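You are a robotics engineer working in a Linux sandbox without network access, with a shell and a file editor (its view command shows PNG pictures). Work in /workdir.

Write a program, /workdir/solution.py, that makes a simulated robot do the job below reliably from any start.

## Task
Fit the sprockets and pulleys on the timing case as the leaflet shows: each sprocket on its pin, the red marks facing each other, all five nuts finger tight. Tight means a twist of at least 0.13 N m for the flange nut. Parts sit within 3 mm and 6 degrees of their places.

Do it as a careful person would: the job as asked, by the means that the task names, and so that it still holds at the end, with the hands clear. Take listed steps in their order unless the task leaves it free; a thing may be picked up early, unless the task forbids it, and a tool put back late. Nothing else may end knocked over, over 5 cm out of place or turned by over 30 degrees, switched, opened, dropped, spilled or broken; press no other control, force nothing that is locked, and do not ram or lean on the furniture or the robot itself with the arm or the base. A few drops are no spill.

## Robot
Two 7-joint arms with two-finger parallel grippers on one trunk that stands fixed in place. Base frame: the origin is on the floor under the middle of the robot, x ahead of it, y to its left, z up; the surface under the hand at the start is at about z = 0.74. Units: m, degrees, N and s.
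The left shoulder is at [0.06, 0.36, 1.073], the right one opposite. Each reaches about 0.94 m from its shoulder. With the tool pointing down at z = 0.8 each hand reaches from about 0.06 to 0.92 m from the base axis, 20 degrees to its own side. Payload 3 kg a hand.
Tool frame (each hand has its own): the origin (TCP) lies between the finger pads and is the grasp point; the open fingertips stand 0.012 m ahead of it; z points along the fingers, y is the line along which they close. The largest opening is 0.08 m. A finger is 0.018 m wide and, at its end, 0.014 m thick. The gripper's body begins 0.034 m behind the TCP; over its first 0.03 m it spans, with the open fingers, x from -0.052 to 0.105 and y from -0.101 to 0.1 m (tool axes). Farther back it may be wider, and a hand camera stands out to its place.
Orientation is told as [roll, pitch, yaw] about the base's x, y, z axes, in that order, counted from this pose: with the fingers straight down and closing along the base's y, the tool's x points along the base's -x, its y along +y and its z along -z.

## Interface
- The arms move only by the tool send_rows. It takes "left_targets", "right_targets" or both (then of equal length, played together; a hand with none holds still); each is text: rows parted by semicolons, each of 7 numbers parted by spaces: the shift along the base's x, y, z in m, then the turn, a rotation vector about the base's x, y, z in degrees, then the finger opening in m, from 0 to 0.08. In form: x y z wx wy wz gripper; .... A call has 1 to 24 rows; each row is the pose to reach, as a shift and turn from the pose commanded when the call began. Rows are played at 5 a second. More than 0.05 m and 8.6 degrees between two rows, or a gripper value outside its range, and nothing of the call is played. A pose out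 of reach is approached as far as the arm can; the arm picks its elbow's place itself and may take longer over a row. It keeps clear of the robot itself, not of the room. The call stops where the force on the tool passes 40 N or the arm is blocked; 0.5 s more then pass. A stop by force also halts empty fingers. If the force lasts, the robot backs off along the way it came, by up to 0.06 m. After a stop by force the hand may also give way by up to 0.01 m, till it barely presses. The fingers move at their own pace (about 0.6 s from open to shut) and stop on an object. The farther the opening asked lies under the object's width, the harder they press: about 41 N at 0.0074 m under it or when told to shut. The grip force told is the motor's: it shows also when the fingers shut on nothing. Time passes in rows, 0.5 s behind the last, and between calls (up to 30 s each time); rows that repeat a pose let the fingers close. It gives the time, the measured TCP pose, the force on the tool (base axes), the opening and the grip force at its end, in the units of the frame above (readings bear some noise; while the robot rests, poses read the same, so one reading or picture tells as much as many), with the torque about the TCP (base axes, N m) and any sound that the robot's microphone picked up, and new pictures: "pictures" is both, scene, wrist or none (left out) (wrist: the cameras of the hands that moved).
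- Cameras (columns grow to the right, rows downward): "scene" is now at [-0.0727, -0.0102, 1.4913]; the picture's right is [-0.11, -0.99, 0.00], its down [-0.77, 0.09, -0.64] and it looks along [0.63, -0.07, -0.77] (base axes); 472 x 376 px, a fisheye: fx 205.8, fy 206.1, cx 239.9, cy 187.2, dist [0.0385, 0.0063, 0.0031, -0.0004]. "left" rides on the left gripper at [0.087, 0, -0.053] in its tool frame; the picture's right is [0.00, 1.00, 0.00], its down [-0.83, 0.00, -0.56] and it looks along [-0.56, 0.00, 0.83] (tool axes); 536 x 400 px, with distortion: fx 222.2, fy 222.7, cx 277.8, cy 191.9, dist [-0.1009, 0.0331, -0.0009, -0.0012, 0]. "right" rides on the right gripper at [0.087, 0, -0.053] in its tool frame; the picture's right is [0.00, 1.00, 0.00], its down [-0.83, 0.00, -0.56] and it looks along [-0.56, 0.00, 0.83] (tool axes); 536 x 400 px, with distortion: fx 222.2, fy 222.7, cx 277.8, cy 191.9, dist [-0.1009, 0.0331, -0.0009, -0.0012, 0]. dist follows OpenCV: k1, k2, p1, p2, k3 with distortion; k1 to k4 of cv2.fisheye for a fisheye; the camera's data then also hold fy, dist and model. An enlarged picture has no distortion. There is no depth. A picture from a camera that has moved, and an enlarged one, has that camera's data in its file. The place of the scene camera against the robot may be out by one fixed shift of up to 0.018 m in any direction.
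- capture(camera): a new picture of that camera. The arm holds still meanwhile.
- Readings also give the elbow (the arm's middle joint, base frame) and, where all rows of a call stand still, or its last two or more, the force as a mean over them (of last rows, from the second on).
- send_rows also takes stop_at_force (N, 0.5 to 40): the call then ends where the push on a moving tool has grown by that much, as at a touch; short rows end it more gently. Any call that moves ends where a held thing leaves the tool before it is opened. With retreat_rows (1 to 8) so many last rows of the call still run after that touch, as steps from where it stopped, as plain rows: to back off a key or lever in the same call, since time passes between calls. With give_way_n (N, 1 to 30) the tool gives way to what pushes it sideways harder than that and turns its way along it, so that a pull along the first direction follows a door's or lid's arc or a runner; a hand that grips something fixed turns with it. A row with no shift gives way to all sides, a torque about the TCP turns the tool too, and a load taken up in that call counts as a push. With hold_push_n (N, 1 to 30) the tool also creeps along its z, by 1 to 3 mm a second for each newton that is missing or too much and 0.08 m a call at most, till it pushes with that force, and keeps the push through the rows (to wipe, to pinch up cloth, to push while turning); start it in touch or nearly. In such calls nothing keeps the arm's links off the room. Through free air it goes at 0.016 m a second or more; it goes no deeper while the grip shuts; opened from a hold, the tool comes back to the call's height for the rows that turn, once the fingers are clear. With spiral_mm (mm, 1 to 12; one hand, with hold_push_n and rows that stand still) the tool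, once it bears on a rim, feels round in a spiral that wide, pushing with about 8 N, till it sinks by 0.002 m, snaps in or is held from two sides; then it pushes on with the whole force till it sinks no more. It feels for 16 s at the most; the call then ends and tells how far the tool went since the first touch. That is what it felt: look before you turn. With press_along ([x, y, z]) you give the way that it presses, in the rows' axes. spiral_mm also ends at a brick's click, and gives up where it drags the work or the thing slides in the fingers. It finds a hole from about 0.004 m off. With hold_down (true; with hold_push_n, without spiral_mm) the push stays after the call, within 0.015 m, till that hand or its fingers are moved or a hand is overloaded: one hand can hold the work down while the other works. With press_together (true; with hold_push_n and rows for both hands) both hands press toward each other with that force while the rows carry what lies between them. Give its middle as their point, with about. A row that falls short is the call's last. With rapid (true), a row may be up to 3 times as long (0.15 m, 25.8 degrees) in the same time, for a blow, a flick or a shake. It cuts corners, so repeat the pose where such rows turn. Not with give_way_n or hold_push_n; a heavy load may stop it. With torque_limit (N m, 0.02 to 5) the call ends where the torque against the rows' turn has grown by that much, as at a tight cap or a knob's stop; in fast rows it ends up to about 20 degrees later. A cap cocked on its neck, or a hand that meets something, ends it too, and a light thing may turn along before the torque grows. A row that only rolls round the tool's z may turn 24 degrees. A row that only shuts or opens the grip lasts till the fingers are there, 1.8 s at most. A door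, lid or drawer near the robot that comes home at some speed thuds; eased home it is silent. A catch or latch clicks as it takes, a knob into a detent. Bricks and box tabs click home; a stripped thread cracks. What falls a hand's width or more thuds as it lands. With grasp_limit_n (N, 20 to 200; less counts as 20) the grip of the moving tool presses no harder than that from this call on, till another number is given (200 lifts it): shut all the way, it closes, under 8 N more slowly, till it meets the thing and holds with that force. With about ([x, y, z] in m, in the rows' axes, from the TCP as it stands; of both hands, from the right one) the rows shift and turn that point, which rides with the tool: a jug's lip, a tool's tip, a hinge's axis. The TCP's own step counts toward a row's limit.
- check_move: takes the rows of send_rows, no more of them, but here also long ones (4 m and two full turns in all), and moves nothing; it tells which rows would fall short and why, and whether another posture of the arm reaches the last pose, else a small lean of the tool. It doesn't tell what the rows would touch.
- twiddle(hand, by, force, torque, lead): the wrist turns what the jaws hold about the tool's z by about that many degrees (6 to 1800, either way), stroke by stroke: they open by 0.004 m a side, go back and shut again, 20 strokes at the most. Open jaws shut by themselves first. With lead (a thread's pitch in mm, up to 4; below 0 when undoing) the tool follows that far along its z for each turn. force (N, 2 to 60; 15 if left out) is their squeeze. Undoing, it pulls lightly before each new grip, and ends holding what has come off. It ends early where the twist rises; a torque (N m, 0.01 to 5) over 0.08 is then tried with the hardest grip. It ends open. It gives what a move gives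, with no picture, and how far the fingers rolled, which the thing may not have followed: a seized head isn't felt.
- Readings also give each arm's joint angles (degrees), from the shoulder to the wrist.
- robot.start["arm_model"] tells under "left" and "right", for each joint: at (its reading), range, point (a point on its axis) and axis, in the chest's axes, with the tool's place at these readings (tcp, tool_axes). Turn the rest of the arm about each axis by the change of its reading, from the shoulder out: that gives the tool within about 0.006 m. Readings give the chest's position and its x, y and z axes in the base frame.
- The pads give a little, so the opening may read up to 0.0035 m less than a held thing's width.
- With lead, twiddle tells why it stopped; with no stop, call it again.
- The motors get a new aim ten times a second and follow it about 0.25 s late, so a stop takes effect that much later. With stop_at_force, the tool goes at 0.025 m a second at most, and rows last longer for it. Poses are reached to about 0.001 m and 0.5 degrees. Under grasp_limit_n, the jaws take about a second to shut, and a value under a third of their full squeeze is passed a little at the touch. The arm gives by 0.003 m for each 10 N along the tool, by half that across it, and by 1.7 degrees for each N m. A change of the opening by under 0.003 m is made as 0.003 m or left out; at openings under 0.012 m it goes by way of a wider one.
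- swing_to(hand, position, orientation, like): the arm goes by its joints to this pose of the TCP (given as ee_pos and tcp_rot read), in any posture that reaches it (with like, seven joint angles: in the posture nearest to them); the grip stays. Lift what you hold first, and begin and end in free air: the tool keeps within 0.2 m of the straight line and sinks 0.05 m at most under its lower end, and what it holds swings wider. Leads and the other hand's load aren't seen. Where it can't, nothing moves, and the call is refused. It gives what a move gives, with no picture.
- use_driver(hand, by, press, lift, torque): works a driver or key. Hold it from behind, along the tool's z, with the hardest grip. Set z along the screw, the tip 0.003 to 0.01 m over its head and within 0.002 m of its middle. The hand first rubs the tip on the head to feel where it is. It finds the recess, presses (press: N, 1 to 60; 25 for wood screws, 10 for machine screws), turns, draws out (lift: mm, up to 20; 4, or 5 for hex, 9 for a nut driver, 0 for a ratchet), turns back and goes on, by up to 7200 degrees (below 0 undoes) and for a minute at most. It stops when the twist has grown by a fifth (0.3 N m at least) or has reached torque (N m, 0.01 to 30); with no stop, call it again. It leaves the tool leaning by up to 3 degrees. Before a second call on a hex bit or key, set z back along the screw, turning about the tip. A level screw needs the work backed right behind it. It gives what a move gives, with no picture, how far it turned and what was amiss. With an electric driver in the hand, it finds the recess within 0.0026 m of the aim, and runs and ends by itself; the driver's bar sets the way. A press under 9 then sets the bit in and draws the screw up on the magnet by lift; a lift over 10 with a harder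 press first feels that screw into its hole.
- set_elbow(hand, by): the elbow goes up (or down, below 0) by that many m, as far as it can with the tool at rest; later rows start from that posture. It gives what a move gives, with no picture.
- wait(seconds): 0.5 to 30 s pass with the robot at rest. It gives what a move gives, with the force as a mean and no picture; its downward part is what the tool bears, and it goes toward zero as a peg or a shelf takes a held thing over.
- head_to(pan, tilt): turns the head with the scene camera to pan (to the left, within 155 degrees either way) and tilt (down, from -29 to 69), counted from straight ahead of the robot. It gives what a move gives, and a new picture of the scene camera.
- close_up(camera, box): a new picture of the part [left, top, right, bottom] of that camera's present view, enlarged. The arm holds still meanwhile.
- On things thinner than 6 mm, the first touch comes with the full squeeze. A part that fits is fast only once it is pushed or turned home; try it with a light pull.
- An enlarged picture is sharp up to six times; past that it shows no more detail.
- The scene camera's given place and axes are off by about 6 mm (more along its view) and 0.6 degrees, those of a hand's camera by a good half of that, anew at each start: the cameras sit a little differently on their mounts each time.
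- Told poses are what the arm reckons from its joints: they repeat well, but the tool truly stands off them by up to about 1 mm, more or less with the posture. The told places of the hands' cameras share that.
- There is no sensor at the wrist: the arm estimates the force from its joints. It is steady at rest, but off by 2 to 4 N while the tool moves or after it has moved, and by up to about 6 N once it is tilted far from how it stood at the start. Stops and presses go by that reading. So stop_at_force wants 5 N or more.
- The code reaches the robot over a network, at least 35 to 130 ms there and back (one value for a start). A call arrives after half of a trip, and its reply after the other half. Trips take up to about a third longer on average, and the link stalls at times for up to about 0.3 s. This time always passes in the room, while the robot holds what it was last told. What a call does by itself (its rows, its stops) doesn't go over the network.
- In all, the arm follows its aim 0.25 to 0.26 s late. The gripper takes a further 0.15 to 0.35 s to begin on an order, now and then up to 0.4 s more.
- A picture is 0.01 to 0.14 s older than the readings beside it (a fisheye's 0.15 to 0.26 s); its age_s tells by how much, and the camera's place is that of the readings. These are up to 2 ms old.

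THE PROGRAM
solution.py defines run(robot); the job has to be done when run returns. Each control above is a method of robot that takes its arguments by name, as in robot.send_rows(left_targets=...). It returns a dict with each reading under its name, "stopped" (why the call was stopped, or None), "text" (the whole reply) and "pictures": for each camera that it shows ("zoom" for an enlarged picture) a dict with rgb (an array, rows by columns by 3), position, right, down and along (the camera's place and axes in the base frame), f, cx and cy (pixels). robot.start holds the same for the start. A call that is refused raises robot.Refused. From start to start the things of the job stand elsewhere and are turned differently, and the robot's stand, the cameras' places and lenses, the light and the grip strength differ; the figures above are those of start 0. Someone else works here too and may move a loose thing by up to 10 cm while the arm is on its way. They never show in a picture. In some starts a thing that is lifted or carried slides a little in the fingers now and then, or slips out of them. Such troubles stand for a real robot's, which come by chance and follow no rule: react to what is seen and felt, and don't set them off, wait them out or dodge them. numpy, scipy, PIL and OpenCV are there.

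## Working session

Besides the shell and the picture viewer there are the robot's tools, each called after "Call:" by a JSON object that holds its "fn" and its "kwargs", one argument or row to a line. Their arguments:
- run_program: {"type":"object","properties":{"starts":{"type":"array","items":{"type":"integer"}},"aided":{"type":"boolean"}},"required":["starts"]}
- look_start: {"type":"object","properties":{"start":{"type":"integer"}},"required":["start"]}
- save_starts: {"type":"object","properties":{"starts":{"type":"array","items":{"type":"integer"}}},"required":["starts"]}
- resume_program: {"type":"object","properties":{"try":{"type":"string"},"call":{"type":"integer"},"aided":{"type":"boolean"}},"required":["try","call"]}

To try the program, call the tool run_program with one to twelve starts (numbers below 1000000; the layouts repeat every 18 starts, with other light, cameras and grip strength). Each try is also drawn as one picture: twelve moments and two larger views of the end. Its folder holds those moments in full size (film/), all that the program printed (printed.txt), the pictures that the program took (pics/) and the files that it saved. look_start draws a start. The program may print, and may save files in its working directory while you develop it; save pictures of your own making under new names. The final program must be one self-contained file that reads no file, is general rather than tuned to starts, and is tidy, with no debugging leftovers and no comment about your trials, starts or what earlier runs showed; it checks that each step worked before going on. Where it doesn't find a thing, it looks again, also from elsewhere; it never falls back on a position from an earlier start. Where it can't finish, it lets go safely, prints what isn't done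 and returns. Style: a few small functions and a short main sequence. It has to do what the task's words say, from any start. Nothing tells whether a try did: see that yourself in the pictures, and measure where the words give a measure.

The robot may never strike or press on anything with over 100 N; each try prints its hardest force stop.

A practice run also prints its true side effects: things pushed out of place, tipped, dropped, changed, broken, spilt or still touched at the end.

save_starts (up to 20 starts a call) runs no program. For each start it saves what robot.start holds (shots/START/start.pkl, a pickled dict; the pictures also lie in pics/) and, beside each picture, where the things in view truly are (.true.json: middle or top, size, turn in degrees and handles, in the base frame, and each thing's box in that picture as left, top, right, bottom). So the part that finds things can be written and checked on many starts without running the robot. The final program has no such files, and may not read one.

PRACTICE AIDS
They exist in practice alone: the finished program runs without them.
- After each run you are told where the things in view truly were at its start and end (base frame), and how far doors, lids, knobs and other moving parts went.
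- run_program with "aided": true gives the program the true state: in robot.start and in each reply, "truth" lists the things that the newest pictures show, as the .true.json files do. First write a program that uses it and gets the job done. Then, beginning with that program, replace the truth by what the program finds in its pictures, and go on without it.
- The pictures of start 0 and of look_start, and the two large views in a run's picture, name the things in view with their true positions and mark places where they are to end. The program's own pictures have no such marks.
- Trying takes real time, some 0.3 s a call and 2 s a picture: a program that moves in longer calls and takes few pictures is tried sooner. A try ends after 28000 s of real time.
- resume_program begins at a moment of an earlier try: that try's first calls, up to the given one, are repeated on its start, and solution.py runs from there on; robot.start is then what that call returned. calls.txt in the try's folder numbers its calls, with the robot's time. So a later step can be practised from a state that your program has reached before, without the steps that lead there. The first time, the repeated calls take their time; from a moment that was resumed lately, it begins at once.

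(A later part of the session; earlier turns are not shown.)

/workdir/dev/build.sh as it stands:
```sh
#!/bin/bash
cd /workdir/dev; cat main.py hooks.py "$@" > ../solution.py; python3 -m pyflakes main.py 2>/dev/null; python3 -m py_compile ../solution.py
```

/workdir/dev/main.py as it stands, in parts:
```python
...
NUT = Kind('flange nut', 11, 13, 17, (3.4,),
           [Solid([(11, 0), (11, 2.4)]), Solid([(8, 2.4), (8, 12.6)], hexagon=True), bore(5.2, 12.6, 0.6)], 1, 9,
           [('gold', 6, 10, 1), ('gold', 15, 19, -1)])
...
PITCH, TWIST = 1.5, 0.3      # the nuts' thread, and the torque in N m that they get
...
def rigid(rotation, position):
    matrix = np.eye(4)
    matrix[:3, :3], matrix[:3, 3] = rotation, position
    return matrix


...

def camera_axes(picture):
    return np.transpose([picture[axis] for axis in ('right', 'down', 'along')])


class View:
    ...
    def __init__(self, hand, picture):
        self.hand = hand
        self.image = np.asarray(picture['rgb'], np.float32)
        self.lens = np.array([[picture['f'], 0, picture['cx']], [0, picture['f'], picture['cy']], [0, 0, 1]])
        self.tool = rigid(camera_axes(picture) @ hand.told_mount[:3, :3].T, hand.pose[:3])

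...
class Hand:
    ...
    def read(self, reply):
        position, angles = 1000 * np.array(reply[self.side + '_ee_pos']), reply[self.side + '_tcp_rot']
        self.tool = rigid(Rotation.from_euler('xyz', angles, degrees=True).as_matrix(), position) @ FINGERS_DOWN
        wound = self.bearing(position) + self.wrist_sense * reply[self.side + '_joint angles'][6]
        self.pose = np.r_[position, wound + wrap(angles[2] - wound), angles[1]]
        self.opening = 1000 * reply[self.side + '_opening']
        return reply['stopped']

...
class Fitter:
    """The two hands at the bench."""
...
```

```bash
cd /workdir; sed -n 420,974p dev/main.py
```

```text
# ------------------------------------------------------------------ the hands

def hand_boxes(opening):
    """The hand as boxes in the tool's frame, for y > 0: least and greatest x, y and z. Fingers first."""
    y = opening / 2
    return np.array([(-9, 9, y, y + 14.5, -5, 12), (-9.5, 9.5, y + 2, y + 21, -13, -5),
                     (-10.5, 10.5, y + 6, y + 27, -34, -13), (-26, 26, 0, 103, -130, -34),
                     (-52, -26, 0, 19, -82, -44), (78, 98, 0, 20, -66, -48), (26, 112, 0, 20, -95, -64),
                     (-75, 50, 0, 75, -280, -112)], float)


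def clearance(pose, opening, obstacles):
    """The least distance, up to 20 mm, from a hand at pose to the obstacles' points."""
    near = obstacles[np.hypot(*(obstacles[:, :2] - pose[:2]).T) < 140 + 4 * abs(pose[4])]
    points, boxes = apply(np.linalg.inv(tool_frame(pose)), near)[:, None], hand_boxes(opening)
    points[..., 1] = abs(points[..., 1])
    gaps = np.maximum(np.maximum(boxes[:, ::2] - points, points - boxes[:, 1::2]), 0)
    return np.sqrt((gaps ** 2).sum(2).min(initial=400))


def lowest_point(pose):
    """The height of the lowest corner of the hand, leaving out the fingers."""
    corners = [(x, 0, box[5]) for box in hand_boxes(0)[3:] for x in box[:2]]
    return apply(tool_frame(pose), corners)[:, 2].min()


class Hand:
    """One arm with its gripper and camera."""

    def __init__(self, robot, side):
        self.robot, self.side = robot, side
        model, self.picture = robot.start['arm_model'][side], robot.start['pictures'][side]
        self.shoulder = 1000 * np.add(robot.start['chest position'], model['point'][0])
        self.wrist_sense = np.sign(model['axis'][6][2])
        self.wrist_range = np.sort(self.wrist_sense * np.array(model['range'][6]))
        self.read(robot.start)
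        self.aim, self.jaws = self.tool, 80
        camera = rigid(camera_axes(self.picture), 1000 * np.array(self.picture['position']))
        self.mount = self.told_mount = np.linalg.inv(self.tool) @ camera
        self.table_tint = self.case = None

    def read(self, reply):
        position, angles = 1000 * np.array(reply[self.side + '_ee_pos']), reply[self.side + '_tcp_rot']
        self.tool = rigid(Rotation.from_euler('xyz', angles, degrees=True).as_matrix(), position) @ FINGERS_DOWN
        wound = self.bearing(position) + self.wrist_sense * reply[self.side + '_joint angles'][6]
        self.pose = np.r_[position, wound + wrap(angles[2] - wound), angles[1]]
        self.opening = 1000 * reply[self.side + '_opening']
        return reply['stopped']

    def bearing(self, position):
        return np.degrees(np.arctan2(position[1] - self.shoulder[1], position[0] - self.shoulder[0]))

    def slack(self, pose):
        """How far inside the arm's reach a pose is; below 0 where the arm or the wrist can't take it."""
        x, y, z = apply(np.linalg.inv(tool_frame(pose)), self.shoulder)
        least, most = self.wrist_range + self.bearing(pose)
        return 714 - np.hypot(z + 207, np.hypot(x, y) - 88) if least + 20 < pose[3] < most - 20 else -1

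    def play(self, poses, **options):
        """Send the hand through these poses. Returns why it stopped early, if it did."""
        frames = [tool_frame(pose) for pose in poses]
        rows = [np.r_[(f[:3, 3] - self.aim[:3, 3]) / 1000,
                      Rotation.from_matrix(f[:3, :3] @ self.aim[:3, :3].T).as_rotvec(degrees=True), self.jaws / 1000]
                for f in frames]
        text = '; '.join(' '.join(f'{value:.5f}' for value in row) for row in rows)
        stopped = self.read(self.robot.send_rows(**{self.side + '_targets': text}, **options))
        lost_track = stopped or np.linalg.norm(self.pose[:3] - poses[-1][:3]) > 4 or 'hold_push_n' in options
        self.aim = self.tool if lost_track else frames[-1]
        return stopped

    def move(self, goal, stride=40, rest=0, **options):
        """Go straight to goal and rest there for some rows. Returns why it stopped early, if it did."""
        way = goal - self.pose
        count = int(max(np.linalg.norm(way[:3]) / stride, np.hypot(*way[3:]) / 7.5)) + 1
        poses = [*np.linspace(self.pose, goal, count + 1)[1:]] + [goal] * rest
        for first in range(0, len(poses), 22):
            stopped = self.play(poses[first:first + 22], **options)
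            if stopped:
                return stopped
        return None

    def go(self, goal, **options):
        """A move through free air, which has to arrive."""
        stopped = self.move(goal, **options)
        if stopped or np.linalg.norm(self.pose[:3] - goal[:3]) > 5:
            raise Trouble(f'the {self.side} hand did not arrive: {stopped or "out of reach"}')

    def settle(self, goal):
        """Go to goal, and trim away what the hand stays off it."""
        for _ in range(3):
            self.go(goal, rest=3)
            error = self.pose - goal
            self.aim = rigid(self.aim[:3, :3], (self.aim[:3, 3] + self.pose[:3]) / 2)
            if abs(error[3:]).max() > 0.6:
                self.aim[:3, :3] = self.tool[:3, :3]
            elif np.hypot(*error[:2]) < 0.5:
                break

    def set_jaws(self, opening):
        self.jaws, frame_now = opening, self.aim
        row = f'0 0 0 0 0 0 {opening / 1000:.4f}'
        self.read(self.robot.send_rows(**{self.side + '_targets': f'{row}; {row}'}))
        self.aim = frame_now

    def look(self, point=None, radius=0):
        """A picture of what lies within radius of point; without one, of all that the fingers leave free."""
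        box = np.array([114, 0, 442, 245])
        if point is not None:
            x, y, z = apply(np.linalg.inv(self.tool @ self.mount), point)
            scale = self.picture['f'] / max(z, 30)
            shrink = 1 + self.picture['dist'][0] * min((x * x + y * y) / z ** 2, 1)
            size = np.array(self.picture['rgb'].shape[1::-1])
            half = np.minimum(np.array([1.34, 1]) * max(radius * scale, 40), size / 2)
            middle = (self.picture['cx'], self.picture['cy']) + np.array([x, y]) * scale * shrink
            middle = np.clip(middle, half, size - half)
            box = np.r_[middle - half, middle + half]
        reply = self.robot.close_up(camera=self.side, box=[int(edge) for edge in box])
        self.read(reply)
        return View(self, reply['pictures']['zoom'])


# ------------------------------------------------------------------ what stands on the table

def find_case(views):
    """The case's rough pose, from the rings of its five hubs."""
    fields = [edge_field(gradient(image, 0.7)) * seen for image, seen in (v.from_above(TABLE + HUB) for v in views)]
    rings = {s.hub: np.max([ring_mean(field, s.hub - 1, s.hub + .3) for field in fields], 0) for s in STUDS}
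    anchors = peaks(rings[FAR.hub], 0.1)[:12]
    rings = {hub: cv2.dilate(ring, np.ones((7, 7), np.uint8)) for hub, ring in rings.items()}

    def score(pose):
        cells = map_cells(apply(frame(pose), [(s.x, s.y, 0) for s in STUDS]))
        cells = np.clip(cells, 0, (len(MAP_Y) - 1, len(MAP_X) - 1))
        return np.mean([rings[s.hub][row, column] for s, (column, row) in zip(STUDS, cells)])

    poses = [chain([*xy, TABLE, yaw], (-FAR.x, -FAR.y, 0, 0, 0)) for _, xy in anchors for yaw in range(-180, 180)]
    best = max(poses, key=score, default=None)
    return best if best is not None and score(best) > 0.6 else None


def regions(mask, least_area):
    """The convex outlines of a map's larger patches."""
    mask = cv2.morphologyEx(np.uint8(mask), cv2.MORPH_CLOSE, np.ones((5, 5), np.uint8))
    outlines = [hull(map_points(c)) for c in cv2.findContours(mask, cv2.RETR_EXTERNAL, cv2.CHAIN_APPROX_SIMPLE)[0]]
    return [polygon for polygon in outlines if cv2.contourArea(polygon) > least_area]


def footprint(polygon):
    """The rectangle that a thing covers whose straight front edge is that of the polygon."""
    points = level(border(polygon, 4), 0)
    turns = [frame([0, 0, 0, yaw, 0]) for yaw in np.arange(-20, 20, 0.25)]
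    depths = [(points @ turn[:3, :3])[:, 0] for turn in turns]
    turn = turns[np.argmax([np.exp((depth.min() - depth) / 4).sum() for depth in depths])]
    (front, right, _), (_, left, _) = (points @ turn[:3, :3]).min(0), (points @ turn[:3, :3]).max(0)
    return hull(apply(turn, list(product((front, front + 200), (right, left), (0,)))))


def column_points(x, y, radius, top):
    rings = [circle(x, y, r, top) for r in np.arange(radius, 0, -8)]
    return np.vstack(rings + [circle(x, y, radius, top - 8)])


RIM_POINTS = np.vstack([circle(s.x, s.y, s.rim, 0, spacing=8) for s in STUDS])


class Bench:
    """What is known of the case, the loose parts and the other things on the table."""

    def __init__(self):
        self.case, self.fitted, self.loose, self.misses = None, [], [], []
        self.top, self.tall, self.wood, self.walls = None, [], NOTHING, NOTHING

    @property
    def rim(self):
        return hull(apply(frame(self.case), RIM_POINTS))

    def floor(self, point):
        return self.case[2] + PLATE * (depth_in(self.rim, point) > 0)

    def columns(self, without=None):
        """All round things, as (x, y, radius, top)."""
        fixed = [(s.x, s.y, radius, top) for s in STUDS for radius, top in ((s.hub, HUB), (7, s.shank), (5, s.tip))]
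        fixed += [(x, y, radius, top) for x, y in BOLTS for radius, top in ((13, 7), (9, 14))]
        fixed = np.array(fixed, float)
        fixed[:, (0, 1, 3)] = apply(frame(self.case), fixed[:, (0, 1, 3)])
        columns = list(fixed)
        for kind, pose in [Part(s.kind, chain(self.case, s.pose)) for s in self.fitted] + self.loose:
            if without is None or np.hypot(*(pose - without.pose)[:2]) > 1e-6 or kind is not without.kind:
                tiers = ((52, 21.5), (23, 30)) if kind is CAM else ((kind.radius, kind.height),)
                columns += [(*pose[:2], radius, pose[2] + top) for radius, top in tiers]
        return columns

    def obstacles(self, without=None):
        """Points on everything that the hand must not touch, apart from the part without and its rest."""
        rim, wood = self.rim, self.wood
        if without is not None and without.kind.tips[0] < 0:
            wood = wood[np.hypot(*(wood[:, :2] - without.pose[:2]).T) > 65]
        plate = [(x, y, self.case[2] + PLATE) for x, y in product(*map(np.arange, rim.min(0), rim.max(0), (12, 12)))
                 if depth_in(rim, (x, y)) > 0]
        return np.vstack([self.walls, wood, plate, level(border(rim, 3), self.case[2] + RIM)]
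                         + [column_points(*column) for column in self.columns(without)])

    def map_furniture(self, charts):
        """Find the table top, the pale leaflet, the orange can and the low wooden rests."""
        seen = np.any([chart.seen for chart in charts], 0)
        table, pale, orange, wood = (np.min([np.where(c.seen, c.layers[name], 9) for c in charts], 0) * seen
                                     for name in ('table', 'pale', 'orange', 'wood'))
        self.top = max(regions(cv2.erode(table, np.ones((5, 5))) > 0.5, 0), key=cv2.contourArea)
        cv2.fillConvexPoly(pale, map_cells(self.rim), 0)
        cv2.polylines(pale, [map_cells(self.rim)], True, 0, 40)
        leaflets = [footprint(polygon) for polygon in regions(pale > 0.3, 16000) if 250 < np.ptp(polygon[:, 1]) < 520]
        cans = [hull(np.vstack([polygon, polygon + (80, 0)])) for polygon in regions(orange > 0.5, 2500)]
        self.tall = leaflets + cans
        self.walls = np.vstack([NOTHING] + [
            level(border(polygon, 8) + (lean * height, 0), self.case[2] + height)
            for polygons, lean in ((leaflets, LEAFLET_LEAN), (cans, 0))
            for polygon, height in product(polygons, range(0, TALL + 1, 11))])
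        self.wood = np.vstack([NOTHING] + [level(border(polygon, 3), self.case[2] + 16)
                                           for polygon in regions(wood > 0.5, 1500) if cv2.contourArea(polygon) < 16000])

    def sightings(self, chart, kind):
        """(score, point, eye) wherever a chart shows something like this kind of part."""
        z, reach = self.case[2] + kind.level, max(kind.radius + 3, 10)
        cv2.fillConvexPoly(chart.layers['table'], map_cells(self.rim), 1)
        score = sum(weight * chart.ring(name, inner, outer, z) for name, inner, outer, weight in kind.look)
        score *= ramp(chart.ring('table', reach + 2, reach + 16, z), .05, .25)
        score *= ramp(chart.ring('seen', 0, reach, z), .85, 1)
        for value, xy in peaks(score, 0.4):
            point = chart.lifted(xy, self.floor(chart.lifted(xy, z + PLATE)) + kind.level)
            misses = sum(k is kind and np.hypot(*(pose[:2] - point[:2])) < 12 for k, pose in self.misses)
            yield value - 0.25 * misses, point, chart.eye

    def doubt(self, point, eye):
        """How much speaks against a sighting: it is off the table, on a known thing or in its shadow."""
        x, y, radius, top = np.transpose(self.columns())
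        sight = point + np.linspace(-0.03, 0.25, 60)[:, None, None] * (eye - point)
        gap = (np.hypot(sight[..., 0] - x, sight[..., 1] - y) - radius)[sight[..., 2] < top].min(initial=99)
        barred = gap < 1 or depth_in(self.top, point) < 8 or any(depth_in(p, point) > -3 for p in self.tall)
        return 9 if barred else 0.45 * ramp(gap, 12, 6)

    def find_parts(self, charts):
        """Take the best sightings of each kind, as many as are still to be fitted; large parts first."""
        self.loose = []
        for kind in KINDS:
            wanted = sum(seat.kind is kind and seat not in self.fitted for seat in SEATS)
            sightings = [s for chart in charts for s in self.sightings(chart, kind)] if wanted else []
            for _ in range(wanted):
                rated = [(value - self.doubt(point, eye), tuple(point)) for value, point, eye in sightings
                         if all(np.hypot(*(point - p.pose[:3])[:2]) > 16 for p in self.loose)]
                value, point = max(rated, default=(0, None))
                if value > 0.35:
                    self.loose.append(Part(kind, np.r_[point[:2], self.heights(kind, point)[0], 0, 0]))

    def heights(self, kind, point):
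        """The heights at which a loose part may lie there, the likelier first."""
        floor = self.floor(point)
        return [floor + REST, floor] if kind.tips[0] < 0 and floor == self.case[2] else [floor]

    def free_spot(self, part):
        """A clear place on the table that both arms reach with ease."""
        obstacles = self.obstacles(part)
        spots = [np.array([x, y, self.case[2], 0, 0]) for x, y in product(range(390, 560, 15), range(-210, 211, 15))]
        return max(spots, key=lambda spot: min(np.hypot(*(obstacles[:, :2] - spot[:2]).T).min(), 95)
                   - 0.03 * abs(spot[1]) - 0.03 * abs(spot[0] - 470))


# ------------------------------------------------------------------ choosing a grasp

# take and put are the hand's yaws; seat is None where the part only goes to a better place on the table.
Plan = namedtuple('Plan', 'hand grasp opening take put seat')
TURNS = np.arange(-540, 541, 10)


def merits(hand, pose, grasp, opening, obstacles, floor):
    """How good each of the TURNS of a grasp is for a part at pose."""
    values = np.full(len(TURNS), -np.inf)
    for i, turn in enumerate(TURNS):
        at = holding(pose, grasp + (0, 0, 0, turn, 0))
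        slack = hand.slack(at)
        if slack > 0 and lowest_point(at) > floor + 3:
            room = clearance(at, opening, obstacles)
            if room > 0.7:
                values[i] = 2 * min(room, 5) + room / 10 + min(slack, 25) / 5 - abs(at[3] - hand.bearing(at)) / 50
    return values


def best_plan(bench, hands, part, goal, seat, grasps):
    """The best way to take a part with one of the grasps, and to put it at goal; None if there is none."""
    kind, obstacles, best, best_merit = part.kind, bench.obstacles(part), None, -np.inf
    for hand, (grasp, spare) in product(hands, grasps):
        take = merits(hand, part.pose, grasp, kind.grip + spare, obstacles, bench.case[2])
        if take.max() == -np.inf:
            continue
        put = merits(hand, goal + (0, 0, 3 * (kind.tips[0] < 0), 0, 0), grasp, kind.grip + 5, obstacles, bench.case[2])
        swing = abs(goal[3] + TURNS - part.pose[3] - TURNS[:, None])
        merit = take[:, None] + put - swing / 200 + spare / 2 - abs(grasp[4]) / 8
        if kind is NUT:
            merit += 3 * (TURNS[:, None] % 60 == 0)
        elif seat and kind is PIN:
            merit[:, TURNS % 360 != 0] = -np.inf
        elif seat and kind.key:
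            merit[(TURNS - TURNS[:, None]) % 360 != 0] = -np.inf
        i, j = np.unravel_index(merit.argmax(), merit.shape)
        if merit[i, j] > best_merit:
            best_merit = merit[i, j]
            best = Plan(hand, grasp + (0, 0, 0, TURNS[i], 0), kind.grip + spare, part.pose,
                        np.r_[goal[:3], goal[3] + TURNS[j] - TURNS[i], 0], seat)
    return best


def make_plan(bench, hands, part, seat):
    """Straight to the seat with an upright hand if that can be done, else to a free spot first."""
    kind = part.kind
    spares = (5,) if kind is GUIDE else (9, 4)
    upright = [(finger_grasp(kind.tips[0], 0, 0), spare) for spare in spares]
    plan = best_plan(bench, hands, part, chain(bench.case, seat.pose), seat, upright)
    others = [(finger_grasp(tips, tilt, offset), spare) for tips, spare in product(kind.tips, spares)
              for tilt, offset in ((0, 0), (0, 4), (0, -4), (-12, 0), (-22, 0), (-32, 0), (22, 0), (35, 0), (46, 0))]
    return plan or best_plan(bench, hands, part, bench.free_spot(part), None, others)


# ------------------------------------------------------------------ the work

class Fitter:
    """The two hands at the bench."""

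    def __init__(self, robot):
        self.robot, self.bench, self.surveys = robot, Bench(), 0
        self.hands = [Hand(robot, side) for side in ('left', 'right')]

    def travel(self, hand, goal, rest=0):
        """Rise, and go to a pose over the table; round the front of the tall things if they are in the way."""
        if hand.pose[2] < TRAVEL - 5:
            hand.go(at_height(hand.pose, TRAVEL), stride=25)
        walls, start = self.bench.walls, hand.pose
        room = [clearance(pose, 80, walls) for pose in np.linspace(start, goal, 30)]
        if min(room) < min(room[0], room[-1], 12) - 1:
            front = min(walls[:, 0].min() - 150, 600)
            for pose in (start, goal):
                hand.go(np.r_[min(pose[0], front), pose[1:]])
        hand.go(goal, rest=rest)

    def park(self, hand):
        goal = np.array([350, hand.shoulder[1] * 1.5, OVERVIEW, 0, 0])
        if np.linalg.norm(hand.pose[:3] - goal[:3]) > 10:
            self.travel(hand, goal)

    def use(self, hand):
        """Get the other hand out of this one's way."""
        for other in self.hands:
            if other is not hand:
                self.park(other)
        return hand

    def overview(self):
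        """Pictures of the whole table, from somewhat different places each time."""
        shift_x, shift_y = ((0, 0), (35, 50), (-40, -50))[self.surveys % 3]
        self.surveys, views = self.surveys + 1, []
        for hand in sorted(self.hands, key=lambda h: h.pose[2]):
            own, side = [], np.sign(self.use(hand).shoulder[1])
            for x, y, tilt in ((420, 145, 0), (690, 145, 0), (690, 445, 0), (420, 445, 0)):
                self.travel(hand, np.array([x + shift_x, side * y + shift_y, OVERVIEW, 0, tilt]), rest=1)
                own.append(hand.look())
            maps = [view.from_above() for view in own]
            hand.table_tint = np.median(np.vstack([tint(image)[seen & (abs(MAP_Y) < 500)] for image, seen in maps]), 0)
            views += own
        return views

    def survey(self, views=None):
        charts = [Chart(view) for view in views or self.overview()]
        self.bench.map_furniture(charts)
        self.bench.find_parts(charts)

    def calibrate(self, hand):
        """Measure, from several sides of the studs, where the case is and how the camera sits on the hand."""
        def mount(values):
            return hand.told_mount @ rigid(Rotation.from_rotvec(values[8:], degrees=True).as_matrix(), values[5:8])

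        def place(values, view):
            return np.linalg.inv(view.tool @ mount(values)) @ frame(values[:5])

        views, side = [], np.sign(self.use(hand).shoulder[1])
        for x, height, turn, tilt in ((-50, 200, 0, 20), (-50, 135, 85, 0), (-70, 200, 40, -20), (-70, 135, 0, -20),
                                      (-50, 200, -45, 0), (-50, 135, -95, 0)):
            pose = chain(self.bench.case, (x, -60, height, 0, tilt))
            pose[3] = hand.bearing(pose) + side * turn
            self.travel(hand, pose, rest=3)
            views.append(hand.look())
        values, share = align(views, CASE, place, np.r_[self.bench.case, np.zeros(6)],
                              (5, 5, 2, 1, 0, 3, 3, 3, .4, .4, .4), search=12)
        if share < 0.4:
            raise Trouble(f'the {hand.side} camera does not make out the studs')
        hand.mount, hand.case = mount(values), values[:5]

    def prepare(self):
        """Find the case, calibrate both cameras on it and find the parts."""
        for hand in self.hands:
            hand.go(at_height(hand.pose, OVERVIEW))
        while self.bench.case is None:
            if self.surveys == 3:
                raise Trouble('the timing case is not to be seen')
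            views = self.overview()
            self.bench.case = find_case(views)
        self.bench.map_furniture([Chart(view) for view in views])
        for hand in self.hands[::-1]:
            self.calibrate(hand)
        self.bench.case = np.mean([hand.case for hand in self.hands], 0)
        self.survey(views)

    def examine(self, hand, part):
        """The exact pose of a loose part under the hand, or None if it isn't there."""
        kind = part.kind
        view = hand.look(part.pose[:3] + (0, 0, kind.height / 2), kind.radius + 20)
        guesses = [at_height(part.pose, z + hand.case[2] - self.bench.case[2]) for z in self.bench.heights(kind, part.pose)]
        pose, share = max((recognise(view, kind, standing, guess, (9, 9, 0.3, 5, 0), 7 if kind is PIN else 14)
                           for guess in guesses), key=lambda fit: fit[1])
        return Part(kind, pose) if share > 0.45 else None

    def choose(self, seat):
        """Go to a loose part for this seat, and look at it until the plan for it stands."""
        bench, goal = self.bench, chain(self.bench.case, seat.pose)
        parts = sorted((p for p in bench.loose if p.kind is seat.kind), key=lambda p: np.hypot(*(p.pose - goal)[:2]))
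        part, plan = next(((p, plan) for p in parts for plan in [make_plan(bench, self.hands, p, seat)] if plan), (None, None))
        if plan is None:
            bench.misses += parts
            raise Trouble('none can be reached' if parts else 'none is to be seen')
        for _ in range(3):
            hand = self.use(plan.hand)
            hand.jaws = plan.opening
            self.travel(hand, at_height(holding(part.pose, plan.grasp), TRAVEL - 12), rest=3)
            found = self.examine(hand, part)
            if found is None:
                bench.misses.append(part)
                raise Trouble('it is not where it was seen')
            bench.loose = [found if p is part else p for p in bench.loose]
            part, plan = found, make_plan(bench, self.hands, found, seat)
            if plan is None:
                raise Trouble('it cannot be gripped where it is')
            if plan.hand is hand:
                return part, plan
        raise Trouble('neither hand suits')

    def pick(self, part, plan):
        """Take the part up. Returns the grasp that came about."""
        hand, kind, goal = plan.hand, part.kind, holding(part.pose, plan.grasp)
        hand.jaws = plan.opening
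        self.travel(hand, at_height(goal, hand.pose[2]))
        hand.settle(at_height(goal, goal[2] + kind.height - min(kind.tips) + 5))
        hand.move(goal, stride=5, rest=2, stop_at_force=10)
        if hand.pose[2] > goal[2] + 2.5:
            raise Trouble('the fingers met something on the way down')
        hand.set_jaws(0)
        if not -4 < hand.opening - kind.grip < 2.5:
            hand.set_jaws(plan.opening)
            raise Trouble('the fingers did not get hold of it')
        grasp = plan.grasp + (0, 0, hand.pose[2] - goal[2], 0, 0)
        self.bench.loose = [p for p in self.bench.loose if p is not part]
        hand.go(at_height(goal, TRAVEL), stride=20)
        return grasp

    def held(self, hand, kind, grasp):
        """How the part sits in the fingers now."""
        if hand.opening < kind.grip - 4:
            raise Trouble('it slipped out of the fingers')
        middle = apply(hand.tool @ np.linalg.inv(grasp_frame(grasp)), (0, 0, kind.height / 2))
        view = hand.look(middle, kind.radius + 14)
        seen, share = align([view], kind.solids, in_hand, grasp, (1, .3, 1, 3 * (kind.key is not None), 1), search=5)
        return seen if share > 0.3 else grasp

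    def insert(self, hand, seat, pose, grasp):
        """Lower the part until it is home; a nut, until it sits on the end of the thread."""
        goal = holding(pose, grasp)
        entry = goal[2] + seat.entry - seat.pose[2]
        home = entry - 1.7 if seat.kind is NUT else goal[2] + max(0, 12 - grasp[2]) * (seat.kind is WASHER)
        hand.settle(at_height(goal, entry + 4))
        for attempt in range(4):
            hand.move(at_height(goal, home - 1.5), stride=5, rest=1, stop_at_force=8 if seat.kind is NUT else 14)
            if hand.pose[2] < home + 1.2:
                return
            if hand.pose[2] > entry - 3:
                hand.play([hand.pose] * 2, hold_push_n=8, spiral_mm=4)
                goal[:2] = hand.pose[:2]
            elif attempt:
                for turn in (5, -5, 10, -10):
                    hand.move(at_height(goal, hand.pose[2]) + (0, 0, 0, turn, 0), rest=2, hold_push_n=6)
        raise Trouble('it does not go home')

    def tighten(self, hand):
        for _ in range(4):
            stopped = hand.read(self.robot.twiddle(hand=hand.side, by=1080, lead=PITCH, torque=TWIST))
            hand.aim, hand.jaws = hand.tool, hand.opening
            if stopped:
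                return
        raise Trouble('it does not come tight')

    def seated(self, hand, seat):
        """Whether the picture shows the part at its place."""
        pose = chain(hand.case, seat.pose)
        view = hand.look(pose[:3] + (0, 0, seat.kind.height / 2), seat.kind.radius + 14)
        seen, share = recognise(view, seat.kind, standing, pose, (.2, .2, 3, 5, 0), 0)
        turned = seat.kind in (CAM, CRANK) and abs(wrap(seen[3] - pose[3])) > 4
        return share > 0.35 and abs(seen[2] - pose[2]) < 2 and not turned

    def release(self, hand, kind):
        hand.set_jaws(min(80, kind.grip + 6))
        hand.go(at_height(hand.pose, TRAVEL - 12), stride=20, rest=2)

    def carry(self, seat):
        """Move one part for this seat: onto it, or to where it is easier to take. True if it is on."""
        part, plan = self.choose(seat)
        hand, kind, pose = plan.hand, seat.kind, plan.put
        grasp = self.pick(part, plan)
        if plan.seat:
            pose = np.r_[chain(hand.case, seat.pose)[:3], pose[3:]]
        self.travel(hand, at_height(holding(pose, grasp), TRAVEL), rest=2)
        grasp = self.held(hand, kind, grasp)
        grasp[4] = plan.grasp[4]
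        if plan.seat is None:
            goal = holding(pose, grasp)
            hand.go(at_height(goal, goal[2] + 10))
            hand.move(at_height(goal, goal[2] - 2), stride=3, stop_at_force=6)
            self.release(hand, kind)
            self.bench.loose.append(Part(kind, pose))
            return False
        self.insert(hand, seat, pose, grasp)
        if kind is NUT:
            self.tighten(hand)
        self.release(hand, kind)
        if not self.seated(hand, seat):
            raise Trouble('it is not at its place')
        return True

    def fit(self, seat):
        for _ in range(6):
            try:
                if self.carry(seat):
                    self.bench.fitted.append(seat)
                    return
            except Trouble as trouble:
                print(f'{seat.kind.name} for the {seat.where} stud: {trouble}')
                raise
        raise Trouble('too many attempts')


def run(robot):
    fitter = Fitter(robot)
    try:
        fitter.prepare()
        for seat in SEATS:
            fitter.fit(seat)
    except Trouble as trouble:
        print('Stopped:', trouble)
    for hand in fitter.hands:
        fitter.park(hand)
```

```bash
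cd /workdir; cat > dev/short.py <<'EOF'


def _short(self, hand):
    hand.read(self.robot.twiddle(hand=hand.side, by=120, lead=PITCH, torque=TWIST))
    hand.aim, hand.jaws = hand.tool, hand.opening
Fitter.tighten = _short
_seated = Fitter.seated
Fitter.seated = lambda s, h, seat: True if seat.kind is NUT else _seated(s, h, seat)
EOF
dev/build.sh short.py
```

```text
(no output)
```

Call:
{"fn": "run_program", "kwargs": {
  "starts": [0]
}}

```text
start 0: the program ran to its end; ended at 6 s after 5 calls; force stops 0; side effects: none; picture: runs/012_start0/film.png
truly, at the start (base frame, m): drive pin middle [0.781, 0.14, 0.752], turned 49.0 degrees; cam sprocket middle [0.53, 0.13, 0.755], turned -122.0 degrees; sprocket washer middle [0.718, 0.338, 0.756], turned -86.0 degrees; drive pin middle [0.671, 0.192, 0.752], turned -4.0 degrees; cam sprocket middle [0.846, 0.302, 0.755], turned 172.0 degrees; sprocket washer middle [0.722, 0.283, 0.756], turned -86.0 degrees; crank sprocket middle [0.7, -0.605, 0.753], turned -149.0 degrees; belt guide middle [0.936, -0.398, 0.756], turned -80.0 degrees; idler pulley middle [0.565, -0.293, 0.753], turned 177.0 degrees; tensioner pulley middle [0.812, -0.184, 0.753], turned -157.0 degrees; flange nut middle [0.746, -0.351, 0.746], turned 149.0 degrees; flange nut middle [0.649, -0.434, 0.746], turned -80.0 degrees; flange nut middle [0.765, -0.528, 0.746], turned -156.0 degrees; flange nut middle [0.843, -0.382, 0.746], turned 30.0 degrees; flange nut middle [0.637, -0.347, 0.746], turned -135.0 degrees; pin rack middle [0.65, 0.295, 0.748], turned -90.0 degrees
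truly, at the end (base frame, m): drive pin middle [0.781, 0.14, 0.752], turned 49.0 degrees; cam sprocket middle [0.53, 0.13, 0.755], turned -122.0 degrees; sprocket washer middle [0.718, 0.338, 0.756], turned -86.0 degrees; drive pin middle [0.671, 0.192, 0.752], turned -4.0 degrees; cam sprocket middle [0.846, 0.302, 0.755], turned 172.0 degrees; sprocket washer middle [0.722, 0.283, 0.756], turned -86.0 degrees; crank sprocket middle [0.7, -0.605, 0.753], turned -149.0 degrees; belt guide middle [0.936, -0.398, 0.756], turned -80.0 degrees; idler pulley middle [0.565, -0.293, 0.753], turned 177.0 degrees; tensioner pulley middle [0.812, -0.184, 0.753], turned -157.0 degrees; flange nut middle [0.746, -0.351, 0.746], turned 149.0 degrees; flange nut middle [0.649, -0.434, 0.746], turned -80.0 degrees; flange nut middle [0.765, -0.528, 0.746], turned -156.0 degrees; flange nut middle [0.843, -0.382, 0.746], turned 30.0 degrees; flange nut middle [0.637, -0.347, 0.746], turned -135.0 degrees; pin rack middle [0.65, 0.295, 0.748], turned -90.0 degrees
~~~~~~~~~~~~~~~~~~~^^^^^^^^^^^^^^^
  File "solution.py", line 968, in run
    fitter.prepare()
    ~~~~~~~~~~~~~~^^
  File "solution.py", line 822, in prepare
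    views = self.overview()
  File "solution.py", line 783, in overview
    own.append(hand.look())
               ~~~~~~~~~^^
  File "solution.py", line 538, in look
    self.read(reply)
    ~~~~~~~~~^^^^^^^
  File "solution.py", line 463, in read
    position, angles = 1000 * np.array(reply[self.side + '_ee_pos']), reply[self.side + '_tcp_rot']
                                       ~~~~~^^^^^^^^^^^^^^^^^^^^^^^
KeyError: 'left_ee_pos'
```

```bash
cd /workdir; cat runs/012_start0/log.txt; ls runs/012_start0 runs/012_start0/pics; cat runs/012_start0/pics/*zoom*.json | head -40; cat runs/012_start0/calls.txt | cut -c1-200; cat dev/base1.py | head -80
```

```text
    1.2     1 c1         send l 1 [ 479.4   74.  1090. ] [0.0, 0.0, 0.0] F [0.5, -1.5, -0.7] g79.9   
    2.2     2 c2         send r 2 [ 466.1 -400.  1090.2] [0.0, 0.0, 0.0] F [-2.6, 0.8, 0.6] g79.9   
    4.5     3 c3         send r 5 [ 350.7 -539.4 1090.1] [0.0, 0.1, 0.0] F [-0.9, 1.1, 1.6] g79.9   
    5.9     4 c4         send l 4 [ 419.8  145.2 1089.7] [-0.1, -0.1, 0.0] F [1.0, -0.7, 0.2] g79.9   
    5.9     5 c5    Traceback (most recent call last):
  File "solution.py", line 1022, in run
    try: (globals().get('experiment') or _run)(_Proxy(robot))
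         ~~~~~~~~~~~~~~~~~~~~~~~~~~~~~~~~~~~~~^^^^^^^^^^^^^^^
  File "solution.py", line 968, in run
    fitter.prepare()
    ~~~~~~~~~~~~~~^^
  File "solution.py", line 822, in prepare
    views = self.overview()
  File "solution.py", line 783, in overview
    own.append(hand.look())
               ~~~~~~~~~^^
  File "solution.py", line 538, in look
    self.read(reply)
    ~~~~~~~~~^^^^^^^
  File "solution.py", line 463, in read
    position, angles = 1000 * np.array(reply[self.side + '_ee_pos']), reply[self.side + '_tcp_rot']
                                       ~~~~~^^^^^^^^^^^^^^^^^^^^^^^
KeyError: 'left_ee_pos'

    5.9     5 c5    END
runs/012_start0:
calls.txt
film
film.png
log.txt
pics
printed.txt
solution.py

runs/012_start0/pics:
000_left.json
000_left.png
000_right.json
000_right.png
000_scene.json
000_scene.png
006_zoom.json
006_zoom.png
{"position": [0.3336, 0.146, 1.144], "right": [-0.0005, 1.0, -0.0017], "down": [0.8264, 0.0012, 0.563], "along": [0.563, -0.0011, -0.8264], "f": 333.8, "cx": 266.3, "cy": 311.1, "age_s": 0.041}1 1.2 s send_rows
2 2.2 s send_rows
3 4.5 s send_rows
4 5.9 s send_rows
5 5.9 s close_up
import numpy as np, pickle, time
from PIL import Image
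from scipy.spatial.transform import Rotation as Rot
np.set_printoptions(precision=2,suppress=True,linewidth=200)
R0=np.diag([-1.,1,-1])
def rpy(r,p,y): return Rot.from_euler('xyz',[r,p,y],degrees=True).as_matrix()@R0
CAMP=np.array([0.087,0,-0.053]); CAMR=np.array([[0,1,0],[-0.827,0,-0.562],[-0.562,0,0.827]])
class Arm:
    def __init__(s,robot,side):
        s.r=robot; s.side=side; s.take(robot.start); s.g=80
    def take(s,r):
        s.last=r; s.p=np.array(r[s.side+'_ee_pos'])*1e3; s.R=rpy(*r[s.side+'_tcp_rot']); s.f=np.array(r[s.side+'_force']); return r
    def rows(s,d,w=(0,0,0),g=None,n=1,hold=0,**kw):
        s.g=s.g if g is None else g; d=np.array(d)/1e3; w=np.array(w,float)
        rows=';'.join(' '.join('%.5f'%v for v in [*(d*min(1,i/n)),*(w*min(1,i/n)),s.g/1e3]) for i in range(1,n+hold+1))
        r=s.take(s.r.send_rows(**{s.side+'_targets':rows},**kw))
        if r['stopped']: print('STOP',r['stopped'])
        return r
    def go(s,p=None,R=None,g=None,step=40,hold=0,**kw):
        p=s.p if p is None else np.array(p,float); R=s.R if R is None else R
        while True:
            d=p-s.p; w=Rot.from_matrix(R@s.R.T).as_rotvec(degrees=True)
            n=max(1,int(np.ceil(max(np.linalg.norm(d)/step,np.linalg.norm(w)/8)))); m=min(n,22)
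            r=s.rows(d*m/n,w*m/n,g,m,hold,**kw)
            if m==n or r['stopped']: return r
    def fine(s,p,R=None,g=None,n=3):
        R=s.R if R is None else R
        for i in range(n):
            s.go(p,R,g); print('   err',s.p-p,Rot.from_matrix(R@s.R.T).as_rotvec(degrees=True))
            if np.abs(s.p-p).max()<0.16: break
    def say(s,t,full=False):
        r=s.last; print(t,'t',r['clock'],s.p,r[s.side+'_tcp_rot'],'F',s.f,'T',r[s.side+'_torque'],'open',r[s.side+'_opening'],r[s.side+'_grasp_force'],[l for l in r['text'].split('\n') if not any(l.startswith(k) for k in ('clock','left_','right_','chest','head pan','left joints','right joints'))])
    def zoom(a,P,rad,name):
        d=CAMR@(a.R.T@(np.asarray(P)-a.p)/1e3-CAMP); x,y=d[:2]/d[2]; r2=x*x+y*y; k=1-0.1009*r2+0.0331*r2*r2
        u,v=x*k*222.2+277.8,y*k*222.7+191.9; h=max(rad/1e3/d[2]*222,34)
        box=[int(max(0,u-h*1.34)),int(max(0,v-h)),int(min(536,u+h*1.34)),int(min(400,v+h))]
        r=a.r.close_up(camera=a.side,box=box); p=r['pictures']['zoom']; p['tcp']=a.p/1e3; p['R']=a.R; p['side']=a.side
        pickle.dump(p,open(name+'.pkl','wb')); return p
```

```bash
cd /workdir; python3 - <<'EOF'
import re
s=open('dev/main.py').read()
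s=s.replace('''def camera_axes(picture):
    return np.transpose([picture[axis] for axis in ('right', 'down', 'along')])
''','''def told_camera(picture):
    axes = np.transpose([picture[axis] for axis in ('right', 'down', 'along')])
    return rigid(axes, 1000 * np.array(picture['position']))
''')
s=s.replace("self.tool = rigid(camera_axes(picture) @ hand.told_mount[:3, :3].T, hand.pose[:3])","self.tool = told_camera(picture) @ np.linalg.inv(hand.told_mount)")
s=s.replace('''        camera = rigid(camera_axes(self.picture), 1000 * np.array(self.picture['position']))
        self.mount = self.told_mount = np.linalg.inv(self.tool) @ camera
''','''        self.mount = self.told_mount = np.linalg.inv(self.tool) @ told_camera(self.picture)
''')
s=s.replace('''        self.read(reply)
        return View''','''        return View''')
s=s.replace('''        self.jaws, frame_now = opening, self.aim
        row = f'0 0 0 0 0 0 {opening / 1000:.4f}'
        self.read(self.robot.send_rows(**{self.side + '_targets': f'{row}; {row}'}))
        self.aim = frame_now
''','''        self.jaws, row = opening, f'0 0 0 0 0 0 {opening / 1000:.4f}'
        self.read(self.robot.send_rows(**{self.side + '_targets': f'{row}; {row}'}))
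''')
open('dev/main.py','w').write(s)
EOF
grep -n "camera_axes" dev/*.py; dev/build.sh short.py
```

```text
(no output)
```

Call:
{"fn": "run_program", "kwargs": {
  "starts": [0]
}}

```text
start 0: the program ran to its end; ended at 138 s after 75 calls; force stops 0; side effects: none; picture: runs/013_start0/film.png
truly, at the start (base frame, m): drive pin middle [0.781, 0.14, 0.752], turned 49.0 degrees; cam sprocket middle [0.53, 0.13, 0.755], turned -122.0 degrees; sprocket washer middle [0.718, 0.338, 0.756], turned -86.0 degrees; drive pin middle [0.671, 0.192, 0.752], turned -4.0 degrees; cam sprocket middle [0.846, 0.302, 0.755], turned 172.0 degrees; sprocket washer middle [0.722, 0.283, 0.756], turned -86.0 degrees; crank sprocket middle [0.7, -0.605, 0.753], turned -149.0 degrees; belt guide middle [0.936, -0.398, 0.756], turned -80.0 degrees; idler pulley middle [0.565, -0.293, 0.753], turned 177.0 degrees; tensioner pulley middle [0.812, -0.184, 0.753], turned -157.0 degrees; flange nut middle [0.746, -0.351, 0.746], turned 149.0 degrees; flange nut middle [0.649, -0.434, 0.746], turned -80.0 degrees; flange nut middle [0.765, -0.528, 0.746], turned -156.0 degrees; flange nut middle [0.843, -0.382, 0.746], turned 30.0 degrees; flange nut middle [0.637, -0.347, 0.746], turned -135.0 degrees; pin rack middle [0.65, 0.295, 0.748], turned -90.0 degrees
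truly, at the end (base frame, m): drive pin middle [0.739, 0.004, 0.767], turned 61.0 degrees; cam sprocket middle [0.53, 0.13, 0.755], turned -122.0 degrees; sprocket washer middle [0.718, 0.338, 0.756], turned -86.0 degrees; drive pin middle [0.671, 0.192, 0.752], turned -4.0 degrees; cam sprocket middle [0.846, 0.302, 0.755], turned 172.0 degrees; sprocket washer middle [0.722, 0.283, 0.756], turned -86.0 degrees; crank sprocket middle [0.7, -0.605, 0.753], turned -149.0 degrees; belt guide middle [0.936, -0.398, 0.756], turned -80.0 degrees; idler pulley middle [0.565, -0.293, 0.753], turned 177.0 degrees; tensioner pulley middle [0.812, -0.184, 0.753], turned -157.0 degrees; flange nut middle [0.746, -0.351, 0.746], turned 149.0 degrees; flange nut middle [0.649, -0.434, 0.746], turned -80.0 degrees; flange nut middle [0.765, -0.528, 0.746], turned -156.0 degrees; flange nut middle [0.843, -0.382, 0.746], turned 30.0 degrees; flange nut middle [0.637, -0.347, 0.746], turned -135.0 degrees
drive pin for the far cam stud: it is not at its place
Stopped: it is not at its place
```

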